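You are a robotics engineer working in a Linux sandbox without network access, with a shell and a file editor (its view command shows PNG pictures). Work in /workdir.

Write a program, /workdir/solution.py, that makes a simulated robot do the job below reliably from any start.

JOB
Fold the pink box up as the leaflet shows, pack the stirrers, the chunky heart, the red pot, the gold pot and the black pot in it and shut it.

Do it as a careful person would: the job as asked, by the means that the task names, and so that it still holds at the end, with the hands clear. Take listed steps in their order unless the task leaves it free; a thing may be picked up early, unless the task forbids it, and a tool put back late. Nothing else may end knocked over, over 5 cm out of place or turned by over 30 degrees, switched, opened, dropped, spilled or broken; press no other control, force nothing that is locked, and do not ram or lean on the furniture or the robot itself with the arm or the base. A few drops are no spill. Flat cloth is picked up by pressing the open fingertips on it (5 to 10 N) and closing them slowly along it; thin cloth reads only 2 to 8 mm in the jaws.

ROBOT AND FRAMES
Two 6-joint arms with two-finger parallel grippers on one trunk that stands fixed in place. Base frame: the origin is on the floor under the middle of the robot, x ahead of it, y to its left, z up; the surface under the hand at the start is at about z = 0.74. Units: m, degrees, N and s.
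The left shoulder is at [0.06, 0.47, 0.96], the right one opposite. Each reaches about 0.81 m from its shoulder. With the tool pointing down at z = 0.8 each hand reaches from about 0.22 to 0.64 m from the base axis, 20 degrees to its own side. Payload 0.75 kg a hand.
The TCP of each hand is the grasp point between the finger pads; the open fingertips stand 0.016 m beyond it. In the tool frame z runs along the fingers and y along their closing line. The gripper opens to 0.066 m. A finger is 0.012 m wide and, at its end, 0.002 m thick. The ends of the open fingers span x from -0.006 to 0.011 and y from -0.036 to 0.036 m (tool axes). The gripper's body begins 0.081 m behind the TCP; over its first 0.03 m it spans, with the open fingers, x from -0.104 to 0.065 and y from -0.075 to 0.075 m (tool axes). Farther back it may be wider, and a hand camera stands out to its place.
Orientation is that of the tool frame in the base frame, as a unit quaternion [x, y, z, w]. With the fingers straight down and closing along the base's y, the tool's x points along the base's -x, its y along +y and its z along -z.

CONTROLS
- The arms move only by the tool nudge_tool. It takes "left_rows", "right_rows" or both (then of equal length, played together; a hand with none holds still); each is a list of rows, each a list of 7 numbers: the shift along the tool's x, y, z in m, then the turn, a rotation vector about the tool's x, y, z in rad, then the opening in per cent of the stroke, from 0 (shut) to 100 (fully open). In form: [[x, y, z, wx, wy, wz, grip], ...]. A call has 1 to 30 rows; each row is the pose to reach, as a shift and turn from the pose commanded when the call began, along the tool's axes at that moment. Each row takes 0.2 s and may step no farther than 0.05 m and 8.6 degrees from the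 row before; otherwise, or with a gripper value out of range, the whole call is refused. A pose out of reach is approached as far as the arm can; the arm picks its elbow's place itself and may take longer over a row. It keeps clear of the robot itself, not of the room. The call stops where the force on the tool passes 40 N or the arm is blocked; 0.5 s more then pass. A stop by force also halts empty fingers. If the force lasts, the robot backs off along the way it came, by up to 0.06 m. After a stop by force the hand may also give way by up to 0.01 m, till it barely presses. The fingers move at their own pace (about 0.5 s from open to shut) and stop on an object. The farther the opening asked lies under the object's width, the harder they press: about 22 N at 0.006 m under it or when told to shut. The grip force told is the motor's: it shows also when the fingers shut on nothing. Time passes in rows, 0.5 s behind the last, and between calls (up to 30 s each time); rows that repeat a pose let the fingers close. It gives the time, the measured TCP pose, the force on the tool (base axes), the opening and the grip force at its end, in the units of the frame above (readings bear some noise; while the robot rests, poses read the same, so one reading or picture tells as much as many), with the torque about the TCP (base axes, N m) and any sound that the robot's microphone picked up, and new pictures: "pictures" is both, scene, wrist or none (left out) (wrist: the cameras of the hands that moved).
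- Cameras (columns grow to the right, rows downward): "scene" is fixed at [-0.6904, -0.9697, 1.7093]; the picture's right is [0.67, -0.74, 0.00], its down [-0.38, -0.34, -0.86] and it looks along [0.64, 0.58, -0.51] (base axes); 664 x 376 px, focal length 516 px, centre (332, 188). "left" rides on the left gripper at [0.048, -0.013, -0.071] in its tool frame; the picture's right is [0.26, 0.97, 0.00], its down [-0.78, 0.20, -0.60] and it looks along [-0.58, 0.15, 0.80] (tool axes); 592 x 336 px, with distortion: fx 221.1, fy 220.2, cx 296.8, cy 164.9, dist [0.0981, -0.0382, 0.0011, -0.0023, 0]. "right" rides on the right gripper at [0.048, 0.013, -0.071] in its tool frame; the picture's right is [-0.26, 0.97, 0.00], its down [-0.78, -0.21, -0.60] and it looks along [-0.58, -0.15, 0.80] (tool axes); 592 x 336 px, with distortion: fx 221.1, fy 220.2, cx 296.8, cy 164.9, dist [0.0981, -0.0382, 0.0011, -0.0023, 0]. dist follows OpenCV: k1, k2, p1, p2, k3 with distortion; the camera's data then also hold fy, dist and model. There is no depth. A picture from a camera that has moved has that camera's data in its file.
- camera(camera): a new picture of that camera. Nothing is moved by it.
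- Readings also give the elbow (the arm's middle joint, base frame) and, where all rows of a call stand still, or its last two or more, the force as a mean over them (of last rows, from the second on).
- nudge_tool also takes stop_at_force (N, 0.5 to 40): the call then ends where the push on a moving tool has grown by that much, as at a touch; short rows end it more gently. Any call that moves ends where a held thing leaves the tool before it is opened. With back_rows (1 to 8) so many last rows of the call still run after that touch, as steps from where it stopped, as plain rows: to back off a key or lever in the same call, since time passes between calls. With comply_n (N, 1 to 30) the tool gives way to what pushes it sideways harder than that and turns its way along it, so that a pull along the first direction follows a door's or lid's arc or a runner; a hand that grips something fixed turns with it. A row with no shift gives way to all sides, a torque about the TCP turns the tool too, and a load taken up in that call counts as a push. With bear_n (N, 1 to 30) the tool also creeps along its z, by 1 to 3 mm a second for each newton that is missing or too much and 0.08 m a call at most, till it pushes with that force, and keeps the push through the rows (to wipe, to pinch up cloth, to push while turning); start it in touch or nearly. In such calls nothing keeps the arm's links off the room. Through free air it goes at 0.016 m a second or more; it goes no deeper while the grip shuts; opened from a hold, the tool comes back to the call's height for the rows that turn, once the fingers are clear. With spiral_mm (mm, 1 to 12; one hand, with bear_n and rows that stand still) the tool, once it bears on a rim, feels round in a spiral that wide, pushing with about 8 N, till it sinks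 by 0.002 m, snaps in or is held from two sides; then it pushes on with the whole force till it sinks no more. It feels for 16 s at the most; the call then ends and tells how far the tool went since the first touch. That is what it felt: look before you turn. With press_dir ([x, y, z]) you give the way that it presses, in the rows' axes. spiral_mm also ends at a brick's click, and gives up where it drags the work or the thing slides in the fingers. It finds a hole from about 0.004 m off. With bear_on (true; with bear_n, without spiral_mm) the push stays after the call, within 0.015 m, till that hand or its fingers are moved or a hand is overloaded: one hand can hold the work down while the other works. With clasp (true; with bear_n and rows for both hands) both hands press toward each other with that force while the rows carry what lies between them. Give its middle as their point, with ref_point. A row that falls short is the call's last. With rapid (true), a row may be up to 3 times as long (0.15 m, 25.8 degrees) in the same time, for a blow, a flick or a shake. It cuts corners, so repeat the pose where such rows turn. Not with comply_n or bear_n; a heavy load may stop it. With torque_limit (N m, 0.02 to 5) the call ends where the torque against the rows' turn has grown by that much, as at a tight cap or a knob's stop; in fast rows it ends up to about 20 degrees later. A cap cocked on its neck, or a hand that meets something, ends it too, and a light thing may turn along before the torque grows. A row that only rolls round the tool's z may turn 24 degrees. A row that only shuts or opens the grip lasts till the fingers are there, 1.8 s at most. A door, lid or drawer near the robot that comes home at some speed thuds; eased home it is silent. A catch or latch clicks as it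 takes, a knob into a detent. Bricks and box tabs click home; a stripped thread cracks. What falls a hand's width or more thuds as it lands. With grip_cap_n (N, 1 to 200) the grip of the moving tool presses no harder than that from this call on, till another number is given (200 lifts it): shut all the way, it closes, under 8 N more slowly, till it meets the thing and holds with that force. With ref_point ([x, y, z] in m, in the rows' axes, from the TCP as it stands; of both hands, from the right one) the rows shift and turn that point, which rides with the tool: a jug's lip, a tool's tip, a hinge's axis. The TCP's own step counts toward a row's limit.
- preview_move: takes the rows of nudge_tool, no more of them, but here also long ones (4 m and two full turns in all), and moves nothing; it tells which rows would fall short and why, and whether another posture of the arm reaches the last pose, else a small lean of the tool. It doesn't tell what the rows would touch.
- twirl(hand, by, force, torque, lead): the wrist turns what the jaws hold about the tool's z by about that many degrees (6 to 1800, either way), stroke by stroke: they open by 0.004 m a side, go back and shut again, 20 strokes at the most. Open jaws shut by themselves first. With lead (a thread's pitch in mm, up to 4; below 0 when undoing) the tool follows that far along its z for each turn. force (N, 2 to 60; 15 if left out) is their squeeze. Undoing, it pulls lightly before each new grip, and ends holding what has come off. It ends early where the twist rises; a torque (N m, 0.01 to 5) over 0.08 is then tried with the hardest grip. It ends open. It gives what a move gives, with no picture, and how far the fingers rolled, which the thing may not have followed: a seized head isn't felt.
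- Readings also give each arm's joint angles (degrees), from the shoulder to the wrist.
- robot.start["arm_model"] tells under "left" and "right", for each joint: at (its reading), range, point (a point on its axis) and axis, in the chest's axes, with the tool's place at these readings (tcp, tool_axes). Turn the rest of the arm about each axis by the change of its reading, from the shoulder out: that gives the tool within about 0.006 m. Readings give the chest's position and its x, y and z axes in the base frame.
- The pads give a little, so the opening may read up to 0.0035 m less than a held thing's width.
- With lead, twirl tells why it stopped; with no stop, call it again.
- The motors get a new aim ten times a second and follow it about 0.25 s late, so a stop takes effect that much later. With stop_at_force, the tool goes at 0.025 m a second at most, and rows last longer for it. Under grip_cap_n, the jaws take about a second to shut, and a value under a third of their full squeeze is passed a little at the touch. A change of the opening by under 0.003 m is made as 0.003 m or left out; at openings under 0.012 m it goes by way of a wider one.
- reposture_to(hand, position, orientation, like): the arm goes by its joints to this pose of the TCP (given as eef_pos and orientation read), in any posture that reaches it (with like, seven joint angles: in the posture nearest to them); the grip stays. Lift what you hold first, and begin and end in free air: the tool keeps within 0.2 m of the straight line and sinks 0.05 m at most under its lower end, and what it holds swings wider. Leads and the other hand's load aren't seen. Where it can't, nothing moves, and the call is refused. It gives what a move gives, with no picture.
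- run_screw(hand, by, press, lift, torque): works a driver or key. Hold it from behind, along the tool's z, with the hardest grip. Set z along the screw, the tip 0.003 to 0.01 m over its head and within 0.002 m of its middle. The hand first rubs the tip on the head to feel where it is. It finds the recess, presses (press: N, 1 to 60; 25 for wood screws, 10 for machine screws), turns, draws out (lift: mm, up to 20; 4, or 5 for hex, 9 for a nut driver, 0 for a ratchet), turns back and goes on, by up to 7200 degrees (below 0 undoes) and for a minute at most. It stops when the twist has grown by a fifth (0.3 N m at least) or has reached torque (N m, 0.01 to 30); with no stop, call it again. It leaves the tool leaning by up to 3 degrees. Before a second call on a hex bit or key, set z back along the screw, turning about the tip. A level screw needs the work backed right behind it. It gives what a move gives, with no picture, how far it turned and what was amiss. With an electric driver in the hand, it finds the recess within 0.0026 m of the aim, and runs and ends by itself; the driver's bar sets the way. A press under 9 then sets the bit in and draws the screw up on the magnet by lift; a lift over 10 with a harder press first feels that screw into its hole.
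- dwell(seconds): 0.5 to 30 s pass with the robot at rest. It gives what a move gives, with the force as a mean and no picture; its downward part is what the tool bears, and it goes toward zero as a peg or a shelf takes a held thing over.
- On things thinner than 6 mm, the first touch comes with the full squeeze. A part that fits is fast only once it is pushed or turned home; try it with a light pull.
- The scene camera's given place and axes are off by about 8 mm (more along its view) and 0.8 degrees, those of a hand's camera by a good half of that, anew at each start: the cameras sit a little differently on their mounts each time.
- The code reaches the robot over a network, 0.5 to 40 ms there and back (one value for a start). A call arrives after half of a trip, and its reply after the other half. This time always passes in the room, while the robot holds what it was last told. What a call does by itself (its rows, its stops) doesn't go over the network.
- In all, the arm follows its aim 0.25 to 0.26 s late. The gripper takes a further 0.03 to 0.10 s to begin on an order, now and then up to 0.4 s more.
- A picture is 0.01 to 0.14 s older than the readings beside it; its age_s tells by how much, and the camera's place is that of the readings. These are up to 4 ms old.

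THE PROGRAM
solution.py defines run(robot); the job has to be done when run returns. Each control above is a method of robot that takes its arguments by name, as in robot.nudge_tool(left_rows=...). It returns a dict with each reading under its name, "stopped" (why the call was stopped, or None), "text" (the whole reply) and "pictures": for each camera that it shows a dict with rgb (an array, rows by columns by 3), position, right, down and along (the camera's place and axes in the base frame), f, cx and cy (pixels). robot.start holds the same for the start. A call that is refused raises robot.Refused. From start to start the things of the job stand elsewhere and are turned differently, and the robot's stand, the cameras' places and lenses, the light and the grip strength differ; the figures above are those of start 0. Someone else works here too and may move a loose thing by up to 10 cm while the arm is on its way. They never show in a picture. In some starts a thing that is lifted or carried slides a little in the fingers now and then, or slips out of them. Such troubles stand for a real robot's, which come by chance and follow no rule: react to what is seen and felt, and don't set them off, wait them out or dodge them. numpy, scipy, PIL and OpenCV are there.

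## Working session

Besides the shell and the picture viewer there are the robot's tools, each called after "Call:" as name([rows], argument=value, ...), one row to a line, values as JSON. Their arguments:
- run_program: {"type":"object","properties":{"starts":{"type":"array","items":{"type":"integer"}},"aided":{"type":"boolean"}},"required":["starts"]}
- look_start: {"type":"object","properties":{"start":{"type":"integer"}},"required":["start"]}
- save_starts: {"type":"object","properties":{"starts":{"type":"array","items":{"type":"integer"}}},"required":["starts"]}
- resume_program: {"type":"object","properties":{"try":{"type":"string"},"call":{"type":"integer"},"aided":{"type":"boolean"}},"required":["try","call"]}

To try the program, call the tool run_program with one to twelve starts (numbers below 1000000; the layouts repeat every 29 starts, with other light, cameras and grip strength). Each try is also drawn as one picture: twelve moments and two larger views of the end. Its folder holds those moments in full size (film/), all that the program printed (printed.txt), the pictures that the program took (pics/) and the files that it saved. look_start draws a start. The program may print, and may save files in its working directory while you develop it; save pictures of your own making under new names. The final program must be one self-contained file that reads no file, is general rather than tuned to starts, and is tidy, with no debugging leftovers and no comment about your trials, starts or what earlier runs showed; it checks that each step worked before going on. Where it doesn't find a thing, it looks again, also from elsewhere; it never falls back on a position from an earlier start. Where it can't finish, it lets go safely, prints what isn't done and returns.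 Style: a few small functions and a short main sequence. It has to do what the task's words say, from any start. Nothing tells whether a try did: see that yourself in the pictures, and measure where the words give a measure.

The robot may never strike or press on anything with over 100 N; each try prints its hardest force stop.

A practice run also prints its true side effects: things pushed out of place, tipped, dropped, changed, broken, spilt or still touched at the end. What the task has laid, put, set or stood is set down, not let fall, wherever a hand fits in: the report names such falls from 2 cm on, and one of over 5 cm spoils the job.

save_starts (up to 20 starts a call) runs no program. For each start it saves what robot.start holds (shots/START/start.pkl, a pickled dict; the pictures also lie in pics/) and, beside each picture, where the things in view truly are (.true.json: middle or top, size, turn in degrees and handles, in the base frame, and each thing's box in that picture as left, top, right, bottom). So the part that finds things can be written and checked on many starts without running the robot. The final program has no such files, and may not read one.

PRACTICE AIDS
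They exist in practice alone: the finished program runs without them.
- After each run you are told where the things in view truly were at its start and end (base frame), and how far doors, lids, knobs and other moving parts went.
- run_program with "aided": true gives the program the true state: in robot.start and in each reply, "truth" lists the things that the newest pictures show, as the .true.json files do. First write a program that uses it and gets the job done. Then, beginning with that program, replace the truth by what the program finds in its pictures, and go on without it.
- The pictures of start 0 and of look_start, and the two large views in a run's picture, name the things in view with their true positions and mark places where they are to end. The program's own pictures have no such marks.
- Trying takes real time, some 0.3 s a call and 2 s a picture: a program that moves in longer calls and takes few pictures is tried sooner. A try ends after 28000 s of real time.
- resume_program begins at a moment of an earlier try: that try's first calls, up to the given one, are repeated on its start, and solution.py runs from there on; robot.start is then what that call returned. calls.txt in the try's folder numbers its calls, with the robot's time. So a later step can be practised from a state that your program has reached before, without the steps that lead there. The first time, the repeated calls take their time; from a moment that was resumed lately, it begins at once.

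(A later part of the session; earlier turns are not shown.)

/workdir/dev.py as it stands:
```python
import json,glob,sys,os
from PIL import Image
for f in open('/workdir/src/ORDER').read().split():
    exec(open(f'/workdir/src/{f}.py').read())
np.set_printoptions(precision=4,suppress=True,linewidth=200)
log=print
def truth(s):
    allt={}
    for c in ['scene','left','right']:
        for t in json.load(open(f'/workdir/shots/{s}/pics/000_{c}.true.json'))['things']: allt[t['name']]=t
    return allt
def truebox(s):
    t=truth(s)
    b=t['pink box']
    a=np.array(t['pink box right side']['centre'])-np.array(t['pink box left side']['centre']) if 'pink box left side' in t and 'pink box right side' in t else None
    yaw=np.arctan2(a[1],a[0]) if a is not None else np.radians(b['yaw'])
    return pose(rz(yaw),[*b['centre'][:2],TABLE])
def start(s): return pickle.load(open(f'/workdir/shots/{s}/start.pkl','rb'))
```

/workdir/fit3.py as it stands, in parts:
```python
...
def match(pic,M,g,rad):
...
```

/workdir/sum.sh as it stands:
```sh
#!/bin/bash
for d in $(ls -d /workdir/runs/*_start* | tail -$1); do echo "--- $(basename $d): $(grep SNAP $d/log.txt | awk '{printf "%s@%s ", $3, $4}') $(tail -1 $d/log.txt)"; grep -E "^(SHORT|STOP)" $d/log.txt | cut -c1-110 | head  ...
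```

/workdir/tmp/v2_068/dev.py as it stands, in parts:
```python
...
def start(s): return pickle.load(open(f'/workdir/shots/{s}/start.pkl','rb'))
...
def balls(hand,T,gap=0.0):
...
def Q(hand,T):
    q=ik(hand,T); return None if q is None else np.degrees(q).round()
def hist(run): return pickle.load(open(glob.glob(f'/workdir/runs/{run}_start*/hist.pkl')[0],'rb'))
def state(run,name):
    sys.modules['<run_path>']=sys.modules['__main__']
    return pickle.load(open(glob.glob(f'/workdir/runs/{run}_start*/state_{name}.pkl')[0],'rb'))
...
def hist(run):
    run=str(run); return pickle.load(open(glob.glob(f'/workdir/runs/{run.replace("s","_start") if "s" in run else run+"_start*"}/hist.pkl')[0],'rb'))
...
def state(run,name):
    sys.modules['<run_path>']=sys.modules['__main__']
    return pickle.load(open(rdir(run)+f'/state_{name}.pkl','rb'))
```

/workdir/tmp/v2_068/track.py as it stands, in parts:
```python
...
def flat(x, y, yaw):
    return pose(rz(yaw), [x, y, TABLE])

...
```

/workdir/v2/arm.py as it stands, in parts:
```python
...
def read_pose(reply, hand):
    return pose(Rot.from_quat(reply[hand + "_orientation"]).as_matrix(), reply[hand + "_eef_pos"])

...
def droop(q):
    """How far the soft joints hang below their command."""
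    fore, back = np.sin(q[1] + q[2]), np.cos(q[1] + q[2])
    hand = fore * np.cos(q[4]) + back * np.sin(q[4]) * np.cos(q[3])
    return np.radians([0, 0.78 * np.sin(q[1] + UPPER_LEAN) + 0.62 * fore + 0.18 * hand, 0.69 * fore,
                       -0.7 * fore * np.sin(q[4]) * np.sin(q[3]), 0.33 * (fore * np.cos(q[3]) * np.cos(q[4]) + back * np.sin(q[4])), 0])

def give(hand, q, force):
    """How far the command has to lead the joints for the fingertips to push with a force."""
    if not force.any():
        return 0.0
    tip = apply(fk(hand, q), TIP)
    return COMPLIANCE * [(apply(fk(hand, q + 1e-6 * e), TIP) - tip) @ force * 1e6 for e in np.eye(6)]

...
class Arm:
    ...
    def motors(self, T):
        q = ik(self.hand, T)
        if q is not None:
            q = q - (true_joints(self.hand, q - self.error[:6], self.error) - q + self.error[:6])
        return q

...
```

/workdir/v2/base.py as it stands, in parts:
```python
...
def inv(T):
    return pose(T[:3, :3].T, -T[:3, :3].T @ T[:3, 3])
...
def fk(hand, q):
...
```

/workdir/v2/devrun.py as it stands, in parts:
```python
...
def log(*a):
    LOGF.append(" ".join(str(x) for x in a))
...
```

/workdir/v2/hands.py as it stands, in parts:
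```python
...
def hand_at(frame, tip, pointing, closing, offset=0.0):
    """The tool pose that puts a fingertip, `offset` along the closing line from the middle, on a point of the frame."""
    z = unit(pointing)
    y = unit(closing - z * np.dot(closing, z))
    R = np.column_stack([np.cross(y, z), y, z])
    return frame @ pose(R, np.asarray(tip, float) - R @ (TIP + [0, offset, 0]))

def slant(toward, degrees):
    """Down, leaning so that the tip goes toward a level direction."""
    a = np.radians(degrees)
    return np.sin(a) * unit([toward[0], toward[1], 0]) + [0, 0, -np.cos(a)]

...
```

```bash
cd /workdir; for s in 21 8; do echo "--- $s"; sed -n '/SNAP roll_inner/,/SNAP crease_lid/p' runs/071_start$s/log.txt | sed 's/stopped.*held thing.*/left/' | cut -c1-125 | awk '/^STOP/{printf "S%s ", $2; next} {print}' | head -64; done
```

```text
--- 21
== SNAP roll_inner 267
[269] #24r 0.86 [ 361 -202  182] [5 2 0] 
[277] #25r 0.81 [377 -75 180] [4 3 0] 
[284] #26l 0.75 [378 -75 180] [4 2 0] RS:87/86
[289]    roll (-14, 94) [-15.  94.] 0.06 0.1 [-8.8  9.6  0.6] FW=76 IW=2 WT=13 
[292]    roll (33, 76) [32. 82.] 0.0597 0.1 [-10.4  13.2   4.6] FW=91 IW=14 LFE=97 RFE=103 WT=35 
[294]    roll (34, 50) [33. 50.] 0.0452 1.8 [-2.2  2.9  9.5] FW=88 IW=84 LFE=89 LS=81 RFE=89 WT=25 
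[296]    roll (33, 33) [34. 37.] 0.0406 2.4 [-5.4  6.8 10.6] FW=91 IW=100 LFE=92 RFE=92 WT=28 
S297 S302 S306 S311 S312 [315]    roll (15, 13) [19. 10.] 0.0194 1.0 [  8.9 -13.5  -0.3] IW=122 LS=88 WT=46 
[317]    pinched 0.0081 [-0.0411 -0.0809  0.0092] WT=59 
SHORT 320 ['right hand out of reach, approached as far as the arm can: row 25 (row 25: the arm would meet the other arm; shor
SHORT 323 ['right hand out of reach, approached as far as the arm can: row 1 (row 1: the arm would meet the other arm; short 
SHORT 326 ['right hand out of reach, approached as far as the arm can: row 1 (row 1: the arm would meet the other arm; short 
SHORT 329 ['right hand out of reach, approached as far as the arm can: row 1 (row 1: the arm would meet the other arm; short 
SHORT 332 ['left hand out of reach, approached as far as the arm can: row 1 (row 1: the arm would meet the other arm; short b
SHORT 335 ['left hand out of reach, approached as far as the arm can: row 1 (row 1: the arm would meet the other arm; short b
SHORT 338 ['left hand out of reach, approached as far as the arm can: row 1 (row 1: the arm would meet the other arm; short b
[340] loose FW90 WT54 IW120 LS88 RS88 t 1 L [-46. -87.  14.] 12.5 3.3 R [ 82.3 -49.   92. ] -0.7
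SHORT 341 ['right hand out of reach, approached as far as the arm can: row 1 (row 1: the arm would meet the other arm; short 
SHORT 344 ['right hand out of reach, approached as far as the arm can: row 1 (row 1: the arm would meet the other arm; short 
SHORT 347 ['right hand out of reach, approached as far as the arm can: row 1 (row 1: the arm would meet the other arm; short 
SHORT 350 ['right hand out of reach, approached as far as the arm can: row 1 (row 1: the arm would meet the other arm; short 
SHORT 353 ['right hand out of reach, approached as far as the arm can: row 1 (row 1: the arm would meet the other arm; short 
SHORT 356 ['right hand out of reach, approached as far as the arm can: row 1 (row 1: the arm would meet the other arm; short 
SHORT 359 ['right hand out of reach, approached as far as the arm can: row 1 (row 1: the arm would meet the other arm; short 
SHORT 362 ['right hand out of reach, approached as far as the arm can: row 1 (row 1: the arm would meet the other arm; short 
SHORT 365 ['right hand out of reach, approached as far as the arm can: row 1 (row 1: the arm would meet the other arm; short 
[367] pressed FW90 WT54 IW120 LS88 RS88 t 1 L [-47. -87.  15.] 12.5 2.7 R [ 82.3 -49.   92.3] -1.1
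SHORT 368 ['left hand out of reach, approached as far as the arm can: row 1 (row 1: the arm would meet the other arm; short b
SHORT 371 ['left hand out of reach, approached as far as the arm can: row 1 (row 1: the arm would meet the other arm; short b
SHORT 374 ['left hand out of reach, approached as far as the arm can: row 1 (row 1: the arm would meet the other arm; short b
[376] gap 0 FW90 WT58 IW121 LS88 RS88 t 1 L [-47. -87.  16.] 8.1 33.0 R [ 82.3 -49.1  92.4] -0.8
SHORT 377 ['left hand out of reach, approached as far as the arm can: row 1 (row 1: the arm would meet the other arm; short b
SHORT 380 ['left hand out of reach, approached as far as the arm can: row 1 (row 1: the arm would meet the other arm; short b
SHORT 383 ['left hand out of reach, approached as far as the arm can: row 1 (row 1: the arm would meet the other arm; short b
[385] gap 0.014 FW90 WT54 IW120 LS88 RS88 t 1 L [-47. -87.  16.] 12.2 3.6 R [ 82.3 -49.2  92.5] 0.5
SHORT 386 ['right hand out of reach, approached as far as the arm can: row 1 (row 1: the arm would meet the other arm; short 
SHORT 389 ['right hand out of reach, approached as far as the arm can: row 1 (row 1: the arm would meet the other arm; short 
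SHORT 392 ['right hand out of reach, approached as far as the arm can: row 1 (row 1: the arm would meet the other arm; short 
SHORT 395 ['left hand out of reach, approached as far as the arm can: row 1 (row 1: the arm would meet the other arm; short b
SHORT 398 ['left hand out of reach, approached as far as the arm can: row 1 (row 1: the arm would meet the other arm; short b
SHORT 401 ['left hand out of reach, approached as far as the arm can: row 1 (row 1: the arm would meet the other arm; short b
[403] loose FW90 WT54 IW120 LS88 RS88 t 1 L [-47. -87.  17.] 12.2 3.3 R [ 82.3 -49.2  92.5] -0.2
SHORT 404 ['right hand out of reach, approached as far as the arm can: row 1 (row 1: the arm would meet the other arm; short 
SHORT 407 ['right hand out of reach, approached as far as the arm can: row 1 (row 1: the arm would meet the other arm; short 
SHORT 410 ['right hand out of reach, approached as far as the arm can: row 1 (row 1: the arm would meet the other arm; short 
SHORT 413 ['right hand out of reach, approached as far as the arm can: row 1 (row 1: the arm would meet the other arm; short 
SHORT 416 ['right hand out of reach, approached as far as the arm can: row 1 (row 1: the arm would meet the other arm; short 
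SHORT 419 ['right hand out of reach, approached as far as the arm can: row 1 (row 1: the arm would meet the other arm; short 
SHORT 422 ['right hand out of reach, approached as far as the arm can: row 1 (row 1: the arm would meet the other arm; short 
SHORT 425 ['right hand out of reach, approached as far as the arm can: row 1 (row 1: the arm would meet the other arm; short 
SHORT 428 ['right hand out of reach, approached as far as the arm can: row 1 (row 1: the arm would meet the other arm; short 
[430] pressed FW90 WT54 IW120 LS88 RS88 t 1 L [-47. -86.  18.] 12.2 3.7 R [ 82.4 -49.4  92.7] -0.2
SHORT 431 ['left hand out of reach, approached as far as the arm can: row 1 (row 1: the arm would meet the other arm; short b
SHORT 434 ['left hand out of reach, approached as far as the arm can: row 1 (row 1: the arm would meet the other arm; short b
SHORT 437 ['left hand out of reach, approached as far as the arm can: row 1 (row 1: the arm would meet the other arm; short b
[439] gap 0 FW90 WT59 IW120 LS88 RS88 t 1 L [-47. -86.  16.] 8.4 18.7 R [ 82.4 -49.4  92.7] -0.2
SHORT 440 ['left hand out of reach, approached as far as the arm can: row 1 (row 1: the arm would meet the other arm; short b
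SHORT 443 ['left hand out of reach, approached as far as the arm can: row 1 (row 1: the arm would meet the other arm; short b
SHORT 446 ['left hand out of reach, approached as far as the arm can: row 1 (row 1: the arm would meet the other arm; short b
[448] gap 0.014 FW90 WT54 IW120 LS88 RS88 t 0 L [-47. -86.  15.] 12.5 2.9 R [ 82.4 -49.4  92.7] -0.1
SHORT 449 ['right hand out of reach, approached as far as the arm can: row 1 (row 1: the arm would meet the other arm; short 
SHORT 452 ['right hand out of reach, approached as far as the arm can: row 1 (row 1: the arm would meet the other arm; short 
SHORT 455 ['right hand out of reach, approached as far as the arm can: row 1 (row 1: the arm would meet the other arm; short 
--- 8
== SNAP roll_inner 274
[276] #24r 0.88 [ 369 -203  183] [-1  1  0] 
[284] #25r 0.85 [376 -74 180] [-2  1  0] 
[291] #26l 0.77 [374 -74 180] [-5  1  0] RS:87/86
[296]    roll (-14, 94) [-15.  96.] 0.0597 0.1 [-9.1  9.   1.6] FW=75 WT=14 
[299]    roll (33, 76) [30. 82.] 0.0597 0.1 [-10.1  13.2   4.2] FW=91 IW=12 LFE=100 RFE=95 WT=35 
[301]    roll (34, 50) [37. 54.] 0.0462 2.7 [-3.3  2.   9.6] IW=16 LFE=118 LS=87 WT=77 
[303]    roll (33, 33) [38. 49.] 0.0406 6.0 [-8.3 10.4 19.5] IW=19 LS=92 WT=79 
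[305]    roll (33, 33) [38. 49.] 0.0409 5.5 [-7.6  9.6 24.5]  
[307]    roll (33, 33) [38. 49.] 0.0409 5.9 [-3.3  5.4 29.3]  
[310]    roll (15, 13) [39. 48.] 0.0356 32.4 [ 5.2 -6.3 24.6] IW=36 WT=69 
[312]    pinched 0.0083 [-0.0524 -0.0757  0.0447] IW=121 LFE=90 RFE=90 WT=57 
[318] loose FW88 WT52 IW95 LS87 RS87 t 0 L [-50. -76.  49.] 14.9 5.5 R [ 73.8 -81.9  61.4] 4.2
S321 S324 S326 [327] pressed FW89 WT63 IW65 LS86 RS86 t 0 L [-51. -76.  55.] 13.2 0.5 R [ 73.6 -78.9  56.5] 30.1
[328] gap 0 FW91 WT95 IW63 LS90 RS90 t 0 L [-52. -74.  55.] 0.0 24.0 R [ 73.4 -76.   52.9] 28.3
SHORT 329 ['left hand out of reach, approached as far as the arm can: row 1 (row 1: the arm is stretched; short by 0.0 m and 
[333] gap 0.014 FW91 WT94 IW61 LS90 RS90 t 0 L [-51. -72.  55.] 14.9 2.6 R [ 73.8 -75.8  53. ] 25.3
[335] loose FW91 WT95 IW61 LS90 RS90 t 0 L [-51. -72.  55.] 14.9 2.3 R [ 73.7 -80.   57. ] -5.0
[338] pressed FW91 WT96 IW61 LS90 RS90 t 0 L [-51. -72.  55.] 14.5 2.0 R [ 74.5 -81.1  53.8] 23.1
[339] gap 0 FW91 WT97 IW60 LS90 RS90 t 0 L [-52. -73.  55.] 0.0 25.2 R [ 73.9 -79.5  53.7] 25.3
[340] gap 0.014 FW91 WT97 IW60 LS90 RS90 t 0 L [-51. -68.  55.] 13.9 0.0 R [ 74.1 -79.3  53.7] 25.3
[342] loose FW90 WT96 IW60 LS90 RS90 t 0 L [-51. -68.  55.] 13.9 0.1 R [ 75.8 -77.9  58.3] -5.3
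[345] pressed FW91 WT97 IW60 LS90 RS90 t 0 L [-51. -68.  55.] 13.5 0.0 R [ 74.8 -80.1  53.7] 22.8
[346] gap 0 FW91 WT97 IW60 LS90 RS90 t 0 L [-52. -71.  55.] 0.0 24.9 R [ 74.5 -78.5  53.6] 24.9
[347] gap 0.014 FW91 WT97 IW60 LS90 RS90 t 0 L [-51. -67.  55.] 13.5 0.1 R [ 74.9 -78.4  53.6] 26.3
[349] loose FW90 WT96 IW60 LS90 RS90 t 0 L [-51. -67.  55.] 13.9 0.0 R [ 76.3 -77.6  58.5] -6.3
[352] pressed FW91 WT97 IW60 LS90 RS90 t 0 L [-51. -67.  55.] 13.5 0.0 R [ 75.5 -80.1  53.9] 26.5
[353] gap 0 FW91 WT97 IW60 LS90 RS90 t 0 L [-52. -70.  54.] 0.0 25.5 R [ 75.2 -79.1  53.7] 27.7
[354] gap 0.014 FW91 WT97 IW60 LS90 RS90 t 0 L [-52. -67.  55.] 13.5 0.0 R [ 75.6 -79.1  53.7] 28.8
[361] #27r 0.42 [402 -97 195] [  6 -21   0] LS:92/85 RS:82/85 WT:47/50 FW:58/58 IW:73/63
[363] #28r 0.54 [389 -75 195] [-7  1  0] LS:85/85 RS:81/85 WT:41/50 FW:56/58 IW:73/63
[365] #29r 0.73 [393 -77 195] [-3 -1  0] LS:85/85 RS:85/85 WT:43/50 FW:55/58 IW:69/63
[367] #30r 0.79 [391 -73 195] [-5  3  0] LS:82/85 RS:80/85 WT:33/50 FW:60/58 IW:77/63
[369] #31r 0.84 [394 -74 195] [-2  2  0] WT:33/50 IW:77/63
[377] #32r 0.89 [379 -74 180] [-2  2  0] WT:33/50 IW:76/62
[384] #33l 0.65 [377 -72 180] [-4  4  0] RS:87/86 WT:33/50 IW:76/62
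[388]    roll (44, 72) [40. 73.] 0.0584 0.9 [-9.2 12.2  4. ] FW=74 LFE=101 RFE=88 WT=47 
[390]    roll (34, 50) [35. 54.] 0.0475 7.9 [-4.8  6.6 13. ] FW=70 IW=74 LFE=94 RFE=96 WT=41 
[392]    roll (33, 33) [38. 49.] 0.0442 16.7 [-8.2 11.5 20.8] FW=78 IW=90 LFE=101 LS=90 RFE=102 RS=90 WT=27 
[394]    roll (33, 33) [38. 48.] 0.0436 14.7 [-4.8  7.8 23.3]  
[396]    roll (33, 33) [38. 45.] 0.0426 12.2 [-3.6  4.  28. ] IW=95 
[399]    roll (15, 13) [41. 38.] 0.0373 29.2 [-4.1  5.6 14.4] FW=88 IW=121 RFE=99 WT=4 
[401]    pinched 0.0079 [-0.0475 -0.0774  0.0283] FW=90 LFE=90 RFE=90 WT=58 
[407] loose FW90 WT56 IW113 LS88 RS88 t 0 L [-45. -81.  30.] 13.9 3.2 R [ 75.6 -79.7  61.9] 4.1
[410] pressed FW90 WT72 IW99 LS88 RS88 t 0 L [-45. -81.  30.] 13.2 1.4 R [ 75.  -79.6  55.8] 29.9
[411] gap 0 FW90 WT70 IW103 LS88 RS88 t 0 L [-45. -81.  30.] 11.6 32.6 R [ 74.7 -79.   55.8] 29.7
[412] gap 0.014 FW90 WT70 IW103 LS88 RS88 t 0 L [-46. -81.  34.] 14.2 0.0 R [ 74.8 -78.9  55.9] 30.5
[414] loose FW89 WT62 IW106 LS88 RS88 t 0 L [-46. -80.  34.] 13.9 3.3 R [ 75.9 -79.9  60.1] -5.6
S417 S420 S423 [425] pressed FW89 WT72 IW98 LS88 RS88 t 0 L [-47. -82.  34.] 13.2 2.7 R [ 74.6 -81.4  56.9] -0.3
[426] gap 0 FW90 WT70 IW110 LS88 RS88 t 0 L [-48. -82.  34.] 8.3 29.8 R [ 73.8 -81.1  57.1] -0.7
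[427] gap 0.014 FW89 WT64 IW104 LS88 RS88 t 0 L [-49. -81.  35.] 13.5 4.8 R [ 73.7 -82.4  57.7] 0.1
[429] loose FW89 WT64 IW105 LS88 RS88 t 0 L [-49. -81.  35.] 13.2 3.5 R [ 74.6 -80.1  60. ] -6.3
S431 [435] pressed FW90 WT72 IW99 LS88 RS88 t 1 L [-49. -82.  38.] 12.5 2.1 R [ 74.4 -80.6  56.4] 28.0
[436] gap 0 FW90 WT71 IW100 LS88 RS88 t 0 L [-49. -81.  37.] 11.2 27.2 R [ 73.8 -80.   56. ] 29.8
[437] gap 0.014 FW90 WT72 IW100 LS88 RS88 t 0 L [-49. -82.  38.] 14.2 0.1 R [ 74.1 -80.   56. ] 29.5
[439] loose FW89 WT64 IW105 LS88 RS88 t 0 L [-50. -80.  37.] 12.9 4.3 R [ 75.1 -76.5  58. ] -4.8
[442] pressed FW90 WT73 IW99 LS88 RS88 t 0 L [-50. -81.  37.] 12.2 1.9 R [ 74.2 -79.   55.7] 27.9
[443] gap 0 FW90 WT71 IW101 LS88 RS88 t 0 L [-50. -81.  37.] 10.9 30.3 R [ 74.1 -78.3  56. ] 30.2
[444] gap 0.014 FW90 WT71 IW101 LS88 RS88 t 0 L [-49. -81.  35.] 13.9 0.0 R [ 74.2 -78.1  55.9] 30.9
[451] #34r 0.86 [375 -70 182] [-6  0  0] LS:77/76 RS:80/79 WT:40/33 FW:53/54 IW:68/72
[453] #35r 0.86 [379 -70 182] [-2  0  0] WT:40/33
[460] #36l 0.63 [377 -68 182] [-4  2  0] RS:87/86
[464]    roll (44, 72) [40. 74.] 0.0581 1.0 [-10.   11.3   3.3] FW=78 IW=67 LFE=100 RFE=88 WT=28 
[466]    roll (34, 50) [39. 59.] 0.0469 7.1 [-3.7  3.1 14.3] FW=83 IW=79 LFE=105 WT=18 
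```

```bash
cd /workdir; cat > roll.sh <<'EOF'
#!/bin/bash
# usage: roll.sh RUNDIRGLOB from to maxlines
for d in $(ls -d /workdir/runs/$1); do echo "--- $(basename $d)"; sed -n "/SNAP $2/,/SNAP $3/p" $d/log.txt | awk '/^STOP.*held thing/{printf "s%s ", $2; next} /^STOP/{printf "FORCE%s ", $2; next} /^SHORT/{if (!p) {match($0,/the arm[^;]*/); printf "SHORT%s(%s) ", $2, substr($0,RSTART+8,RLENGTH-8)}; p=1; next} {p=0; print}' | sed 's/  */ /g; s/\[ /[/g; s/\. / /g; s/\.\]/]/g' | cut -c1-135 | head -${4:-40}; done
EOF
chmod +x roll.sh; ./roll.sh 071_start2 roll_inner crease_lid 36;  ./roll.sh 071_start23 roll_inner crease_lid 24; ./roll.sh 071_start6 roll_inner crease_lid 18 | tail -14;  ./roll.sh 071_start25 roll_inner crease_lid 18 | tail -14
```

```text
--- 071_start2
== SNAP roll_inner 254
[256] #23r 0.82 [367 -202 182] [-5 2 0] 
[264] #24r 0.87 [377 -74 180] [-7 2 0] 
[271] #25l 0.82 [377 -71 180] [-7 4 0] RS:87/86
[276] roll (-14, 94) [-15 96] 0.06 0.0 [-9.5 8.9 1.4] FW=76 IW=2 WT=14 
[279] roll (33, 76) [31 82] 0.0597 0.1 [-8.7 11.6 4.1] FW=91 IW=12 LFE=99 RFE=99 WT=36 
[281] roll (34, 50) [34 52] 0.0464 3.1 [-3.7 5.5 10.7] FW=87 IW=19 LFE=107 LS=88 RFE=92 WT=78 
[283] roll (33, 33) [37 45] 0.0414 1.7 [-7.2 7.6 16.8] FW=90 IW=33 LS=92 RFE=95 WT=75 
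[285] roll (33, 33) [37 43] 0.0417 3.0 [3.5 -2.5 21.4] IW=36 
[287] roll (33, 33) [35 39] 0.0423 4.1 [5 -4 20.5] IW=53 LFE=104 WT=66 
s289 s293 [298] roll (15, 13) [19 11] 0.0185 4.9 [-12.2 14.7 3.6] IW=88 LFE=90 LS=88 RFE=90 WT=79 
[300] pinched 0.0084 [-0.0413 -0.0803 0.0116] IW=110 WT=70 
[306] loose FW90 WT69 IW107 LS88 RS88 t 0 L [-42 -84 12] 12.0 2.5 R [75.7 -81.3 63.2] 4.2
[309] pressed FW90 WT69 IW108 LS88 RS88 t 0 L [-42 -83 13] 11.7 1.4 R [76 -80.2 54.9] 28.8
[310] gap 0 FW90 WT69 IW110 LS88 RS88 t 0 L [-42 -84 13] 9.3 23.0 R [76.2 -79.8 54.9] 28.3
[311] gap 0.014 FW90 WT69 IW110 LS88 RS88 t 0 L [-42 -84 12] 14.2 0.1 R [76.2 -79.7 54.8] 28.0
[313] loose FW90 WT69 IW107 LS88 RS88 t 0 L [-42 -85 13] 12.5 2.2 R [77.5 -78.1 57.6] -6.6
[316] pressed FW90 WT69 IW107 LS88 RS88 t 0 L [-42 -84 13] 12.1 1.7 R [76.5 -80.4 54.7] 25.9
[317] gap 0 FW90 WT69 IW109 LS88 RS88 t 0 L [-42 -85 13] 9.8 20.0 R [76.6 -80 54.7] 27.3
[318] gap 0.014 FW90 WT69 IW109 LS88 RS88 t 0 L [-42 -85 15] 13.8 0.1 R [76.6 -79.8 54.7] 27.4
[320] loose FW90 WT70 IW106 LS88 RS88 t 0 L [-43 -83 14] 12.4 2.6 R [77.6 -78.8 56.7] -5.3
[323] pressed FW90 WT69 IW106 LS88 RS88 t 0 L [-43 -83 14] 12.3 2.5 R [76.4 -80 54.9] 30.0
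[324] gap 0 FW90 WT69 IW109 LS88 RS88 t 0 L [-43 -85 14] 9.8 18.6 R [76.6 -80 54.9] 30.4
[325] gap 0.014 FW90 WT69 IW109 LS88 RS88 t 0 L [-43 -84 14] 13.8 0.1 R [76.5 -79.9 54.9] 30.7
[327] loose FW90 WT69 IW109 LS88 RS88 t 1 L [-44 -82 18] 9.3 17.0 R [77.5 -79.4 59.7] -4.7
[330] pressed FW90 WT69 IW109 LS88 RS88 t 0 L [-44 -83 16] 13.4 0.0 R [76.6 -80.1 55.3] 26.9
[331] gap 0 FW90 WT69 IW110 LS88 RS88 t 0 L [-43 -83 16] 9.2 24.8 R [76.9 -79.9 55.3] 27.6
[332] gap 0.014 FW90 WT69 IW110 LS88 RS88 t 0 L [-44 -84 17] 14.2 0.0 R [76.9 -79.7 55.3] 29.2
[339] #26r 0.82 [374 -65 182] [-9 1 0] LS:75/78 RS:79/78 WT:30/43 FW:54/53 IW:76/64
[341] #27r 0.79 [376 -64 182] [-7 3 0] WT:31/43 IW:77/64
[349] #28r 0.79 [376 -72 181] [-7 3 0] WT:31/43 IW:77/64
[356] #29l 0.76 [375 -71 182] [-7 3 0] RS:87/86 WT:29/43 IW:77/64
[360] roll (44, 72) [40 73] 0.0588 1.3 [-9.3 10.8 3.2] FW=80 IW=58 LFE=105 WT=37 
[362] roll (34, 50) [37 57] 0.0471 6.7 [-2.9 2.2 13.6] FW=84 IW=70 LS=82 WT=30 
[364] roll (33, 33) [40 50] 0.0432 19.6 [-4 6.8 22.2] FW=91 IW=81 LFE=116 LS=88 RFE=109 WT=24 
[366] roll (33, 33) [39 48] 0.0426 13.5 [1 -0.5 24.3] 
--- 071_start23
== SNAP roll_inner 267
[269] #24r 0.79 [363 -201 182] [-2 3 0] 
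[277] #25r 0.80 [377 -74 180] [-2 3 0] 
[284] #26l 0.79 [376 -75 180] [-5 2 0] RS:87/86
[289] roll (-14, 94) [-15 95] 0.0595 0.0 [-8.8 9.2 1.8] FW=76 
[292] roll (33, 76) [32 81] 0.0595 0.1 [-11.1 12.4 4.5] FW=91 IW=12 LFE=103 RFE=101 WT=37 
[294] roll (34, 50) [36 53] 0.0465 3.2 [-3.7 2.6 11.6] IW=17 LFE=119 LS=88 RFE=96 WT=76 
[296] roll (33, 33) [37 49] 0.0405 2.2 [-10.1 13.2 21.2] IW=23 LS=92 
[298] roll (33, 33) [37 48] 0.0407 2.3 [-0.9 3.4 25.1] 
[300] roll (33, 33) [37 48] 0.0412 3.6 [-1.9 4.6 29.8] 
[303] roll (15, 13) [39 47] 0.0355 25.5 [-9.7 11.2 21.4] IW=40 LFE=115 WT=66 
[305] pinched 0.0253 [-0.0496 -0.0698 0.0452] IW=71 LFE=107 WT=48 
[312] #27r 0.79 [374 -61 182] [-5 5 1] LS:77/79 RS:75/75 WT:39/43 FW:56/56 IW:55/52
[314] #28r 0.84 [375 -63 182] [-4 3 1] 
[322] #29r 0.79 [377 -73 181] [-3 2 0] 
[329] #30l 0.78 [376 -72 182] [-5 2 1] RS:87/85
[333] roll (44, 72) [40 73] 0.0585 0.9 [-9.6 12.1 2.5] FW=80 LFE=92 RFE=88 
[335] roll (34, 50) [35 51] 0.0467 3.6 [-2 2.3 8.9] IW=75 LFE=88 LS=83 WT=35 
s336 [341] roll (33, 33) [29 24] 0.0393 0.7 [-4.3 5.2 1.5] FW=87 IW=80 LS=87 WT=62 
s343 s348 [352] roll (15, 13) [15 10] 0.0177 2.3 [12.2 -17.3 -2.7] IW=102 WT=68 
[354] pinched 0.0084 [-0.0426 -0.0828 0.0104] FW=90 IW=110 RS=88 
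[360] loose FW90 WT66 IW109 LS88 RS88 t 1 L [-43 -83 12] 12.2 3.2 R [75.3 -82 63.6] 3.7
[363] pressed FW90 WT69 IW108 LS88 RS88 t 0 L [-43 -82 12] 11.8 1.4 R [75.6 -77.9 52.4] 25.7
[364] gap 0 FW90 WT69 IW110 LS88 RS88 t 0 L [-43 -83 12] 9.5 20.4 R [75.6 -77.6 52.3] 26.0
[316] roll (-14, 94) [-15 95] 0.0597 0.0 [-8.4 8.4 0.3] FW=75 WT=17 
[319] roll (33, 76) [33 82] 0.0597 0.2 [-8.1 10.9 5.3] FW=91 IW=11 LFE=98 RFE=92 WT=37 
[321] roll (34, 50) [34 50] 0.0459 2.7 [-4.6 3.9 10.7] IW=20 LFE=104 LS=88 WT=77 
[323] roll (33, 33) [32 27] 0.0413 1.6 [-7.1 7 6.3] IW=60 LFE=91 
[326] roll (15, 13) [17 12] 0.0175 7.3 [-12.8 13.8 3.5] IW=90 RFE=90 
[328] pinched 0.0083 [-0.0434 -0.0815 0.0123] IW=110 WT=70 
[334] loose FW90 WT70 IW109 LS88 RS88 t 0 L [-42 -84 15] 12.5 0.1 R [76.3 -83.1 63.3] 3.5
[337] pressed FW90 WT69 IW109 LS88 RS88 t 0 L [-42 -84 15] 12.5 0.0 R [75.9 -80.6 55.2] 30.0
[338] gap 0 FW90 WT69 IW110 LS88 RS88 t 0 L [-42 -84 15] 8.9 33.2 R [76.2 -80.5 55.4] 28.4
[339] gap 0.014 FW90 WT69 IW110 LS88 RS88 t 0 L [-43 -84 16] 13.9 0.0 R [76.3 -80.4 55.3] 28.7
[341] loose FW90 WT68 IW106 LS88 RS88 t 0 L [-43 -84 15] 13.5 1.9 R [77.2 -80.8 61 ] -5.6
[344] pressed FW90 WT70 IW104 LS88 RS88 t 0 L [-43 -84 15] 13.2 1.4 R [76.4 -80.1 54.9] 27.4
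[345] gap 0 FW90 WT72 IW108 LS88 RS88 t 0 L [-43 -85 15] 8.3 26.8 R [76.5 -79.6 54.7] 29.3
HEARD 346 click, click
[287] roll (-14, 94) [-16 95] 0.0601 0.1 [-9.3 8.5 1 ] FW=76 IW=2 WT=13 
[290] roll (33, 76) [31 81] 0.0597 0.1 [-9.7 11.7 4.8] FW=91 IW=12 LFE=96 RFE=98 WT=37 
[292] roll (34, 50) [34 50] 0.0456 2.4 [-3.5 4.7 9.5] FW=85 IW=33 LFE=92 LS=87 RFE=91 WT=72 
[294] roll (33, 33) [29 27] 0.0406 1.2 [-5.2 7.1 5.8] FW=88 IW=69 
s296 [301] roll (15, 13) [15 11] 0.0168 2.5 [-11.8 16.1 3.4] IW=98 
[303] pinched 0.0082 [-0.044 -0.082 0.0119] IW=110 
[309] loose FW90 WT64 IW112 LS88 RS88 t 0 L [-43 -84 14] 12.1 2.9 R [75.1 -81.2 62.2] 3.7
[312] pressed FW90 WT69 IW108 LS88 RS88 t 0 L [-43 -84 14] 11.7 1.8 R [74.8 -80.3 56.1] 27.6
[313] gap 0 FW90 WT70 IW110 LS88 RS88 t 0 L [-43 -85 14] 8.2 32.6 R [75 -79.9 56 ] 28.2
HEARD 314 click, click
[314] gap 0.014 FW91 WT82 IW97 LS89 RS89 t 0 L [-44 -84 12] 14.0 0.1 R [75.4 -79 54.6] 27.0
[316] free FW91 WT89 IW90 LS89 RS89 t 0 L [-44 -84 12] 20.3 0.1 R [75.3 -78.5 53.8] 31.8
[317] dwelt FW90 WT94 IW85 LS90 RS90 t 0 L [-44 -84 13] 20.3 0.1 R [75.6 -78 53.3] 32.6
[324] #27r 0.84 [376 -73 179] [0 -3 -1] RS:90/90 LS:90/90 WT:91/94 FW:88/90 IW:87/85
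```

```bash
cd /workdir; cat > tmp/k2.py <<'EOF'
exec(open('v2/dev.py').read())
def clear2(TL,TR,gl=0.0,gr=0.0):
    a,b=balls('left',TL,gl),balls('right',TR,gr)
    if a is None or b is None: return None
    D=np.linalg.norm(a[:,None,:3]-b[None,:,:3],axis=2)-a[:,None,3]-b[None,:,3]; i,j=np.unravel_index(D.argmin(),D.shape)
    return round(1e3*D.min()),int(i),int(j)
for run,ks in (('071s21',(320,323,340)),):
    for k,c,r in hist(run):
        if k in ks: print(run,k,clear2(read_pose(r,'left'),read_pose(r,'right'),r['left_finger_gap'],0),r['left_joint angles'],r['right_joint angles'],r['left_elbow'],r['right_elbow'])
for s in (2,6,8,21,23,25):
    n,rig,box,_=state(f'071s{s}','roll_inner'); print(s,np.degrees(rig.left.error[:6]).round(1),np.degrees(rig.right.error[:6]).round(1))
print(start(0)['arm_model']['left'].keys(), [k for k in start(0).keys()])
EOF
python3 tmp/k2.py
```

```text
071s21 320 (18, 28, 20) [52.8, 65.1, 0.0, 38.2, -3.0, 77.3, 53.1] [67.8, 28.1, 0.0, 94.9, -20.8, 44.5, 39.0] [0.24, 0.2331, 1.0319] [0.1329, -0.2911, 1.1969]
071s21 323 (19, 28, 20) [52.8, 65.1, 0.0, 38.2, -3.0, 77.3, 53.1] [67.8, 28.1, 0.0, 94.8, -20.8, 44.7, 38.9] [0.2401, 0.233, 1.0331] [0.1329, -0.2911, 1.1969]
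2 [ 1.2  0.2  0.2 -4.7  1.9  0.4] [ 0.2  0.2 -0.4  0.3  1.8  0.7]
6 [ 2.   0.1  0.1 -4.3 -2.4 -0.2] [ 0.6  0.1 -0.  -1.5 -1.2  1.1]
8 [ 0.  -0.5  0.7  0.6  0.1  0.2] [ 0.7  0.4 -0.4 -1.6  0.7  1.5]
21 [-1.4 -0.5  0.4  2.9 -0.2 -1.4] [-0.5  0.  -0.3  2.4 -1.3 -1.7]
23 [ 1.1  0.1 -0.  -3.9  1.7 -1.4] [-0.5  0.2 -0.7  2.7  1.1  0.5]
25 [-0.1 -0.5  0.7  1.2 -1.4  3.4] [ 0.5  0.3 -0.4 -2.5  0.8 -0. ]
dict_keys(['at', 'range', 'point', 'axis', 'slides', 'tcp', 'tool_axes']) ['stopped', 'text', 'time', 'left_eef_pos', 'left_orientation', 'left_contact_force', 'left_wrist_torque', 'left_finger_gap', 'left_gripper_force', 'left_joint angles', 'left_elbow', 'right_eef_pos', 'right_orientation', 'right_contact_force', 'right_wrist_torque', 'right_finger_gap', 'right_gripper_force', 'right_joint angles', 'right_elbow', 'chest position', 'chest axes', 'pictures', 'arm_model']
```

```bash
cd /workdir; cat > tmp/k3.py <<'EOF'
exec(open('v2/dev.py').read())
def clear2(TL,TR,gl=0.0,gr=0.0):
    a,b=balls('left',TL,gl),balls('right',TR,gr)
    D=np.linalg.norm(a[:,None,:3]-b[None,:,:3],axis=2)-a[:,None,3]-b[None,:,3]
    return 1e3*D.min()
def plat(T,g=0):
    B=balls('right',T,g); return 1e3*np.min(np.hypot(np.maximum(B[:,0]-0.17,0),np.maximum(B[:,2]-0.833,0))-B[:,3])
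def cmd(arm,T,F=np.zeros(3)):
    q=arm.motors(T); return fk(arm.hand,q-droop(q)+give(arm.hand,q,F))
rigs=[state(r,'roll_inner')[1] for r in ('071s2','071s6','071s8','071s21','071s23','071s25','068s1','068s20')]
F=flat(0.376,-0.075,np.pi)
if __name__=='__main__':
  for xl,ll in ((-0.045,0),(-0.068,8)):
    L=hand_at(F,[xl,-0.083,0.013],slant(-X,ll),-Y); print(xl,Q('left',L))
    for x,ly,lx,cl in ((0.075,11,22,X),(0.08,22,13,-X),(0.08,20,18,-X-0.3*Y),(0.08,25,20,-X-0.4*Y),(0.08,15,15,-X-0.2*Y),(0.08,15,22,-X-Y)):
        top=lambda h: hand_at(F,[x,-0.081,h],slant(-Y,ly)+slant(-X,lx)+Z,cl)
        cs=[];ps=[];q6=[];q5=[]
        for rig in rigs:
            l,r=rig.arms; 
            Ts=[cmd(r,top(0.08)),cmd(r,top(0.055),-33*Z)]
            cs.append(min(clear2(cmd(l,L),T,0.014) for T in Ts)); ps.append(min(plat(T) for T in Ts)); q6.append(np.degrees(r.motors(top(0.055))[5])); q5.append(np.degrees(r.motors(top(0.055))[4]))
        print('  ',x,ly,lx,cl,np.round([min(cs),max(cs)]),np.round([min(ps),max(ps)]),np.round([min(q6),max(q6)]),round(min(q5)))
  for s in (2,8,23):
    H={k:r for k,c,r in hist(f'071s{s}')}
    for k,r in H.items():
        if "robot's body" in r['text']: T=read_pose(r,'right'); print(s,k,T[:3,3],T[:3,2].round(2),round(plat(T,r['right_finger_gap'])),r['right_finger_gap'],r['text'].split("robot's body")[1][:30])
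EOF
python3 tmp/k3.py
```

```text
-0.045 [52. 64. 38. -0. 77. 52.]
   0.075 11 22 [1. 0. 0.] [28. 46.] [ 9. 20.] [-2.  3.] 37
   0.08 22 13 [-1. -0. -0.] [31. 47.] [17. 29.] [158. 164.] 22
   0.08 20 18 [-1.  -0.3 -0. ] [34. 50.] [11. 22.] [157. 163.] 22
   0.08 25 20 [-1.  -0.4 -0. ] [36. 55.] [ 8. 21.] [165. 171.] 14
   0.08 15 15 [-1.  -0.2 -0. ] [24. 42.] [18. 29.] [154. 159.] 32
   0.08 15 22 [-1. -1. -0.] [37. 57.] [22. 33.] [132. 138.] 30
-0.068 [52. 63. 42. -7. 71. 54.]
   0.075 11 22 [1. 0. 0.] [31. 51.] [ 9. 20.] [-2.  3.] 37
   0.08 22 13 [-1. -0. -0.] [40. 57.] [17. 29.] [158. 164.] 22
   0.08 20 18 [-1.  -0.3 -0. ] [43. 60.] [11. 22.] [157. 163.] 22
   0.08 25 20 [-1.  -0.4 -0. ] [45. 64.] [ 8. 21.] [165. 171.] 14
   0.08 15 15 [-1.  -0.2 -0. ] [32. 50.] [18. 29.] [154. 159.] 32
   0.08 15 22 [-1. -1. -0.] [41. 63.] [22. 33.] [132. 138.] 30
2 386 [0.2935 0.0095 0.8093] [ 0.37  0.21 -0.91] 37 0.0 ; short by 0.003 m and 0.0 deg
8 27 [ 0.1984 -0.1929  0.8561] [ 0.3   0.22 -0.93] 5 0.066 ; short by 0.032 m and 4.0 deg
23 102 [ 0.2632 -0.1991  0.7569] [ 0.07 -0.01 -1.  ] 16 0.0657 ; short by 0.004 m and 1.0 deg
23 439 [0.2934 0.0071 0.8111] [ 0.39  0.2  -0.9 ] 35 0.0 ; short by 0.003 m and 0.0 deg
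```

```bash
cd /workdir; cat > tmp/k4.py <<'EOF'
__name__='x'; exec(open('tmp/k3.py').read())
for bx,by in ((0.386,-0.075),(0.386,-0.065)):
  F=flat(bx,by,np.pi)
  for xl,ll in ((-0.065,10),):
    L=hand_at(F,[xl,-0.083,0.013],slant(-X,ll),-Y); print(bx,by,xl,Q('left',L),[round(np.degrees(r.left.motors(L)[2])) for r in rigs])
    for x,ly,lx,cl in ((0.08,22,13,-X),(0.08,18,16,-X-0.3*Y),(0.08,18,18,-X-0.5*Y),(0.08,15,20,-X-0.5*Y),(0.08,15,18,-X-0.4*Y),(0.08,20,20,-X-0.6*Y)):
        top=lambda h: hand_at(F,[x,-0.081,h],slant(-Y,ly)+slant(-X,lx)+Z,cl)
        cs=[];ps=[];q6=[];q5=[]
        for rig in rigs:
            l,r=rig.arms; 
            Ts=[cmd(r,top(0.08)),cmd(r,top(0.055),-33*Z)]
            cs.append(min(clear2(cmd(l,L),T,0.014) for T in Ts)); ps.append(min(plat(T) for T in Ts)); q6.append(np.degrees(r.motors(top(0.055))[5])); q5.append(np.degrees(r.motors(top(0.055))[4]))
        e=(inv(F)@top(0.055))[:3,0]; e*=np.sign(e[1])
        print('  ',x,ly,lx,cl,np.round([min(cs),max(cs)]),np.round([min(ps),max(ps)]),np.round([min(q6),max(q6)]),round(min(q5)),e.round(2))
EOF
python3 tmp/k4.py
```

```text
0.386 -0.075 -0.065 [52. 63. 42. -8. 69. 55.] [42, 42, 41, 42, 42, 41, 42, 43]
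   0.08 22 13 [-1. -0. -0.] [34. 51.] [25. 37.] [156. 161.] 22 [ 0.    0.92 -0.38]
   0.08 18 16 [-1.  -0.3 -0. ] [29. 49.] [24. 35.] [149. 154.] 27 [-0.28  0.93 -0.23]
   0.08 18 18 [-1.  -0.5 -0. ] [29. 50.] [24. 35.] [143. 149.] 26 [-0.44  0.88 -0.15]
   0.08 15 20 [-1.  -0.5 -0. ] [30. 50.] [22. 33.] [147. 152.] 30 [-0.45  0.89 -0.09]
   0.08 15 18 [-1.  -0.4 -0. ] [26. 47.] [24. 35.] [147. 153.] 31 [-0.37  0.92 -0.14]
   0.08 20 20 [-1.  -0.6 -0. ] [35. 55.] [23. 34.] [145. 151.] 22 [-0.51  0.85 -0.13]
0.386 -0.065 -0.065 [52. 60. 47. -9. 66. 55.] [47, 47, 46, 47, 47, 46, 47, 48]
   0.08 22 13 [-1. -0. -0.] [34. 51.] [25. 37.] [157. 162.] 23 [ 0.    0.92 -0.38]
   0.08 18 16 [-1.  -0.3 -0. ] [29. 49.] [24. 35.] [149. 154.] 28 [-0.28  0.93 -0.23]
   0.08 18 18 [-1.  -0.5 -0. ] [29. 49.] [24. 35.] [143. 149.] 27 [-0.44  0.88 -0.15]
   0.08 15 20 [-1.  -0.5 -0. ] [30. 50.] [22. 33.] [146. 152.] 31 [-0.45  0.89 -0.09]
   0.08 15 18 [-1.  -0.4 -0. ] [27. 47.] [23. 35.] [147. 153.] 32 [-0.37  0.92 -0.14]
   0.08 20 20 [-1.  -0.6 -0. ] [35. 54.] [23. 34.] [145. 150.] 23 [-0.51  0.85 -0.13]
```

```bash
cd /workdir; for a in "2 503" "2 517" "21 139" "25 457" "8 136"; do set -- $a; echo "-- $a"; grep -B2 -A2 "STOP $2 " runs/071_start$1/log.txt | grep -v STOP | cut -c1-100; done; grep -h "over" runs/071_start*/log.txt | grep -E "[LR]S=" | cut -c1-50 | awk '{printf "%s/%s %s  ", $3,$4,$5}'
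```

```text
-- 2 503
[497] #40r 0.85 [392 -77 180] [-7  2  0] RLW:32/32
[502]    seat floor 1.8 gap 55.4/58.0 0.1  
[506]    over 127 0.0  
[511] #41r 0.87 [399 -74 182] [-8  2  0] RLW:33/32
-- 2 517
[511] #41r 0.87 [399 -74 182] [-8  2  0] RLW:33/32
[516]    seat floor 2.1 gap 55.1/58.0 0.0  
[520]    over 128 0.2  
[525] #42r 0.85 [407 -70 184] [-8  2  1] RLW:33/33
-- 21 139
[133] #9r 0.86 [ 401 -194  180] [4 3 0] RS:44/43
[138]    seat floor 2.7 gap 55.4/58.0 0.0  
[142]    over 126 2.1 RS=103 
[147] #10r 0.88 [ 422 -194  178] [3 3 0] RS:62/61
-- 25 457
[451] #39r 0.74 [411 -70 180] [ 0 -3  0] RLW:45/96
[456]    seat floor 3.0 gap 55.4/58.0 0.0  
[460]    over 142 1.0 RLW=131 
[465] #40r 0.76 [418 -67 182] [ 0 -4  0] RLW:98/96
-- 8 136
[128]    seat floor 1.8 gap 56.1/57.1 0.0  
[135]    stroke 44 4.4 RS=66 
[142] #9r 0.87 [ 410 -195  178] [-1  0  0] RS:36/36
[147]    seat floor 1.5 gap 55.1/58.0 0.2  
127/0.2 LS=129  115/0.0 RS=115  127/0.0 RS=130  113/0.1 LS=111  127/0.1 LS=132  126/2.1 RS=103  127/0.0 RS=132  110/0.1 LS=107  127/0.0 LS=132  126/0.1 RS=126  120/0.0 RS=114  127/0.0 RS=128  113/0.1 LS=111  127/0.0 LBE=-3  115/0.0 RS=109  127/0.1 RS=134  118/0.1 LS=115  127/0.0 LS=131  127/0.1 LS=127  113/0.0 RS=113  127/0.0 RS=133  
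```

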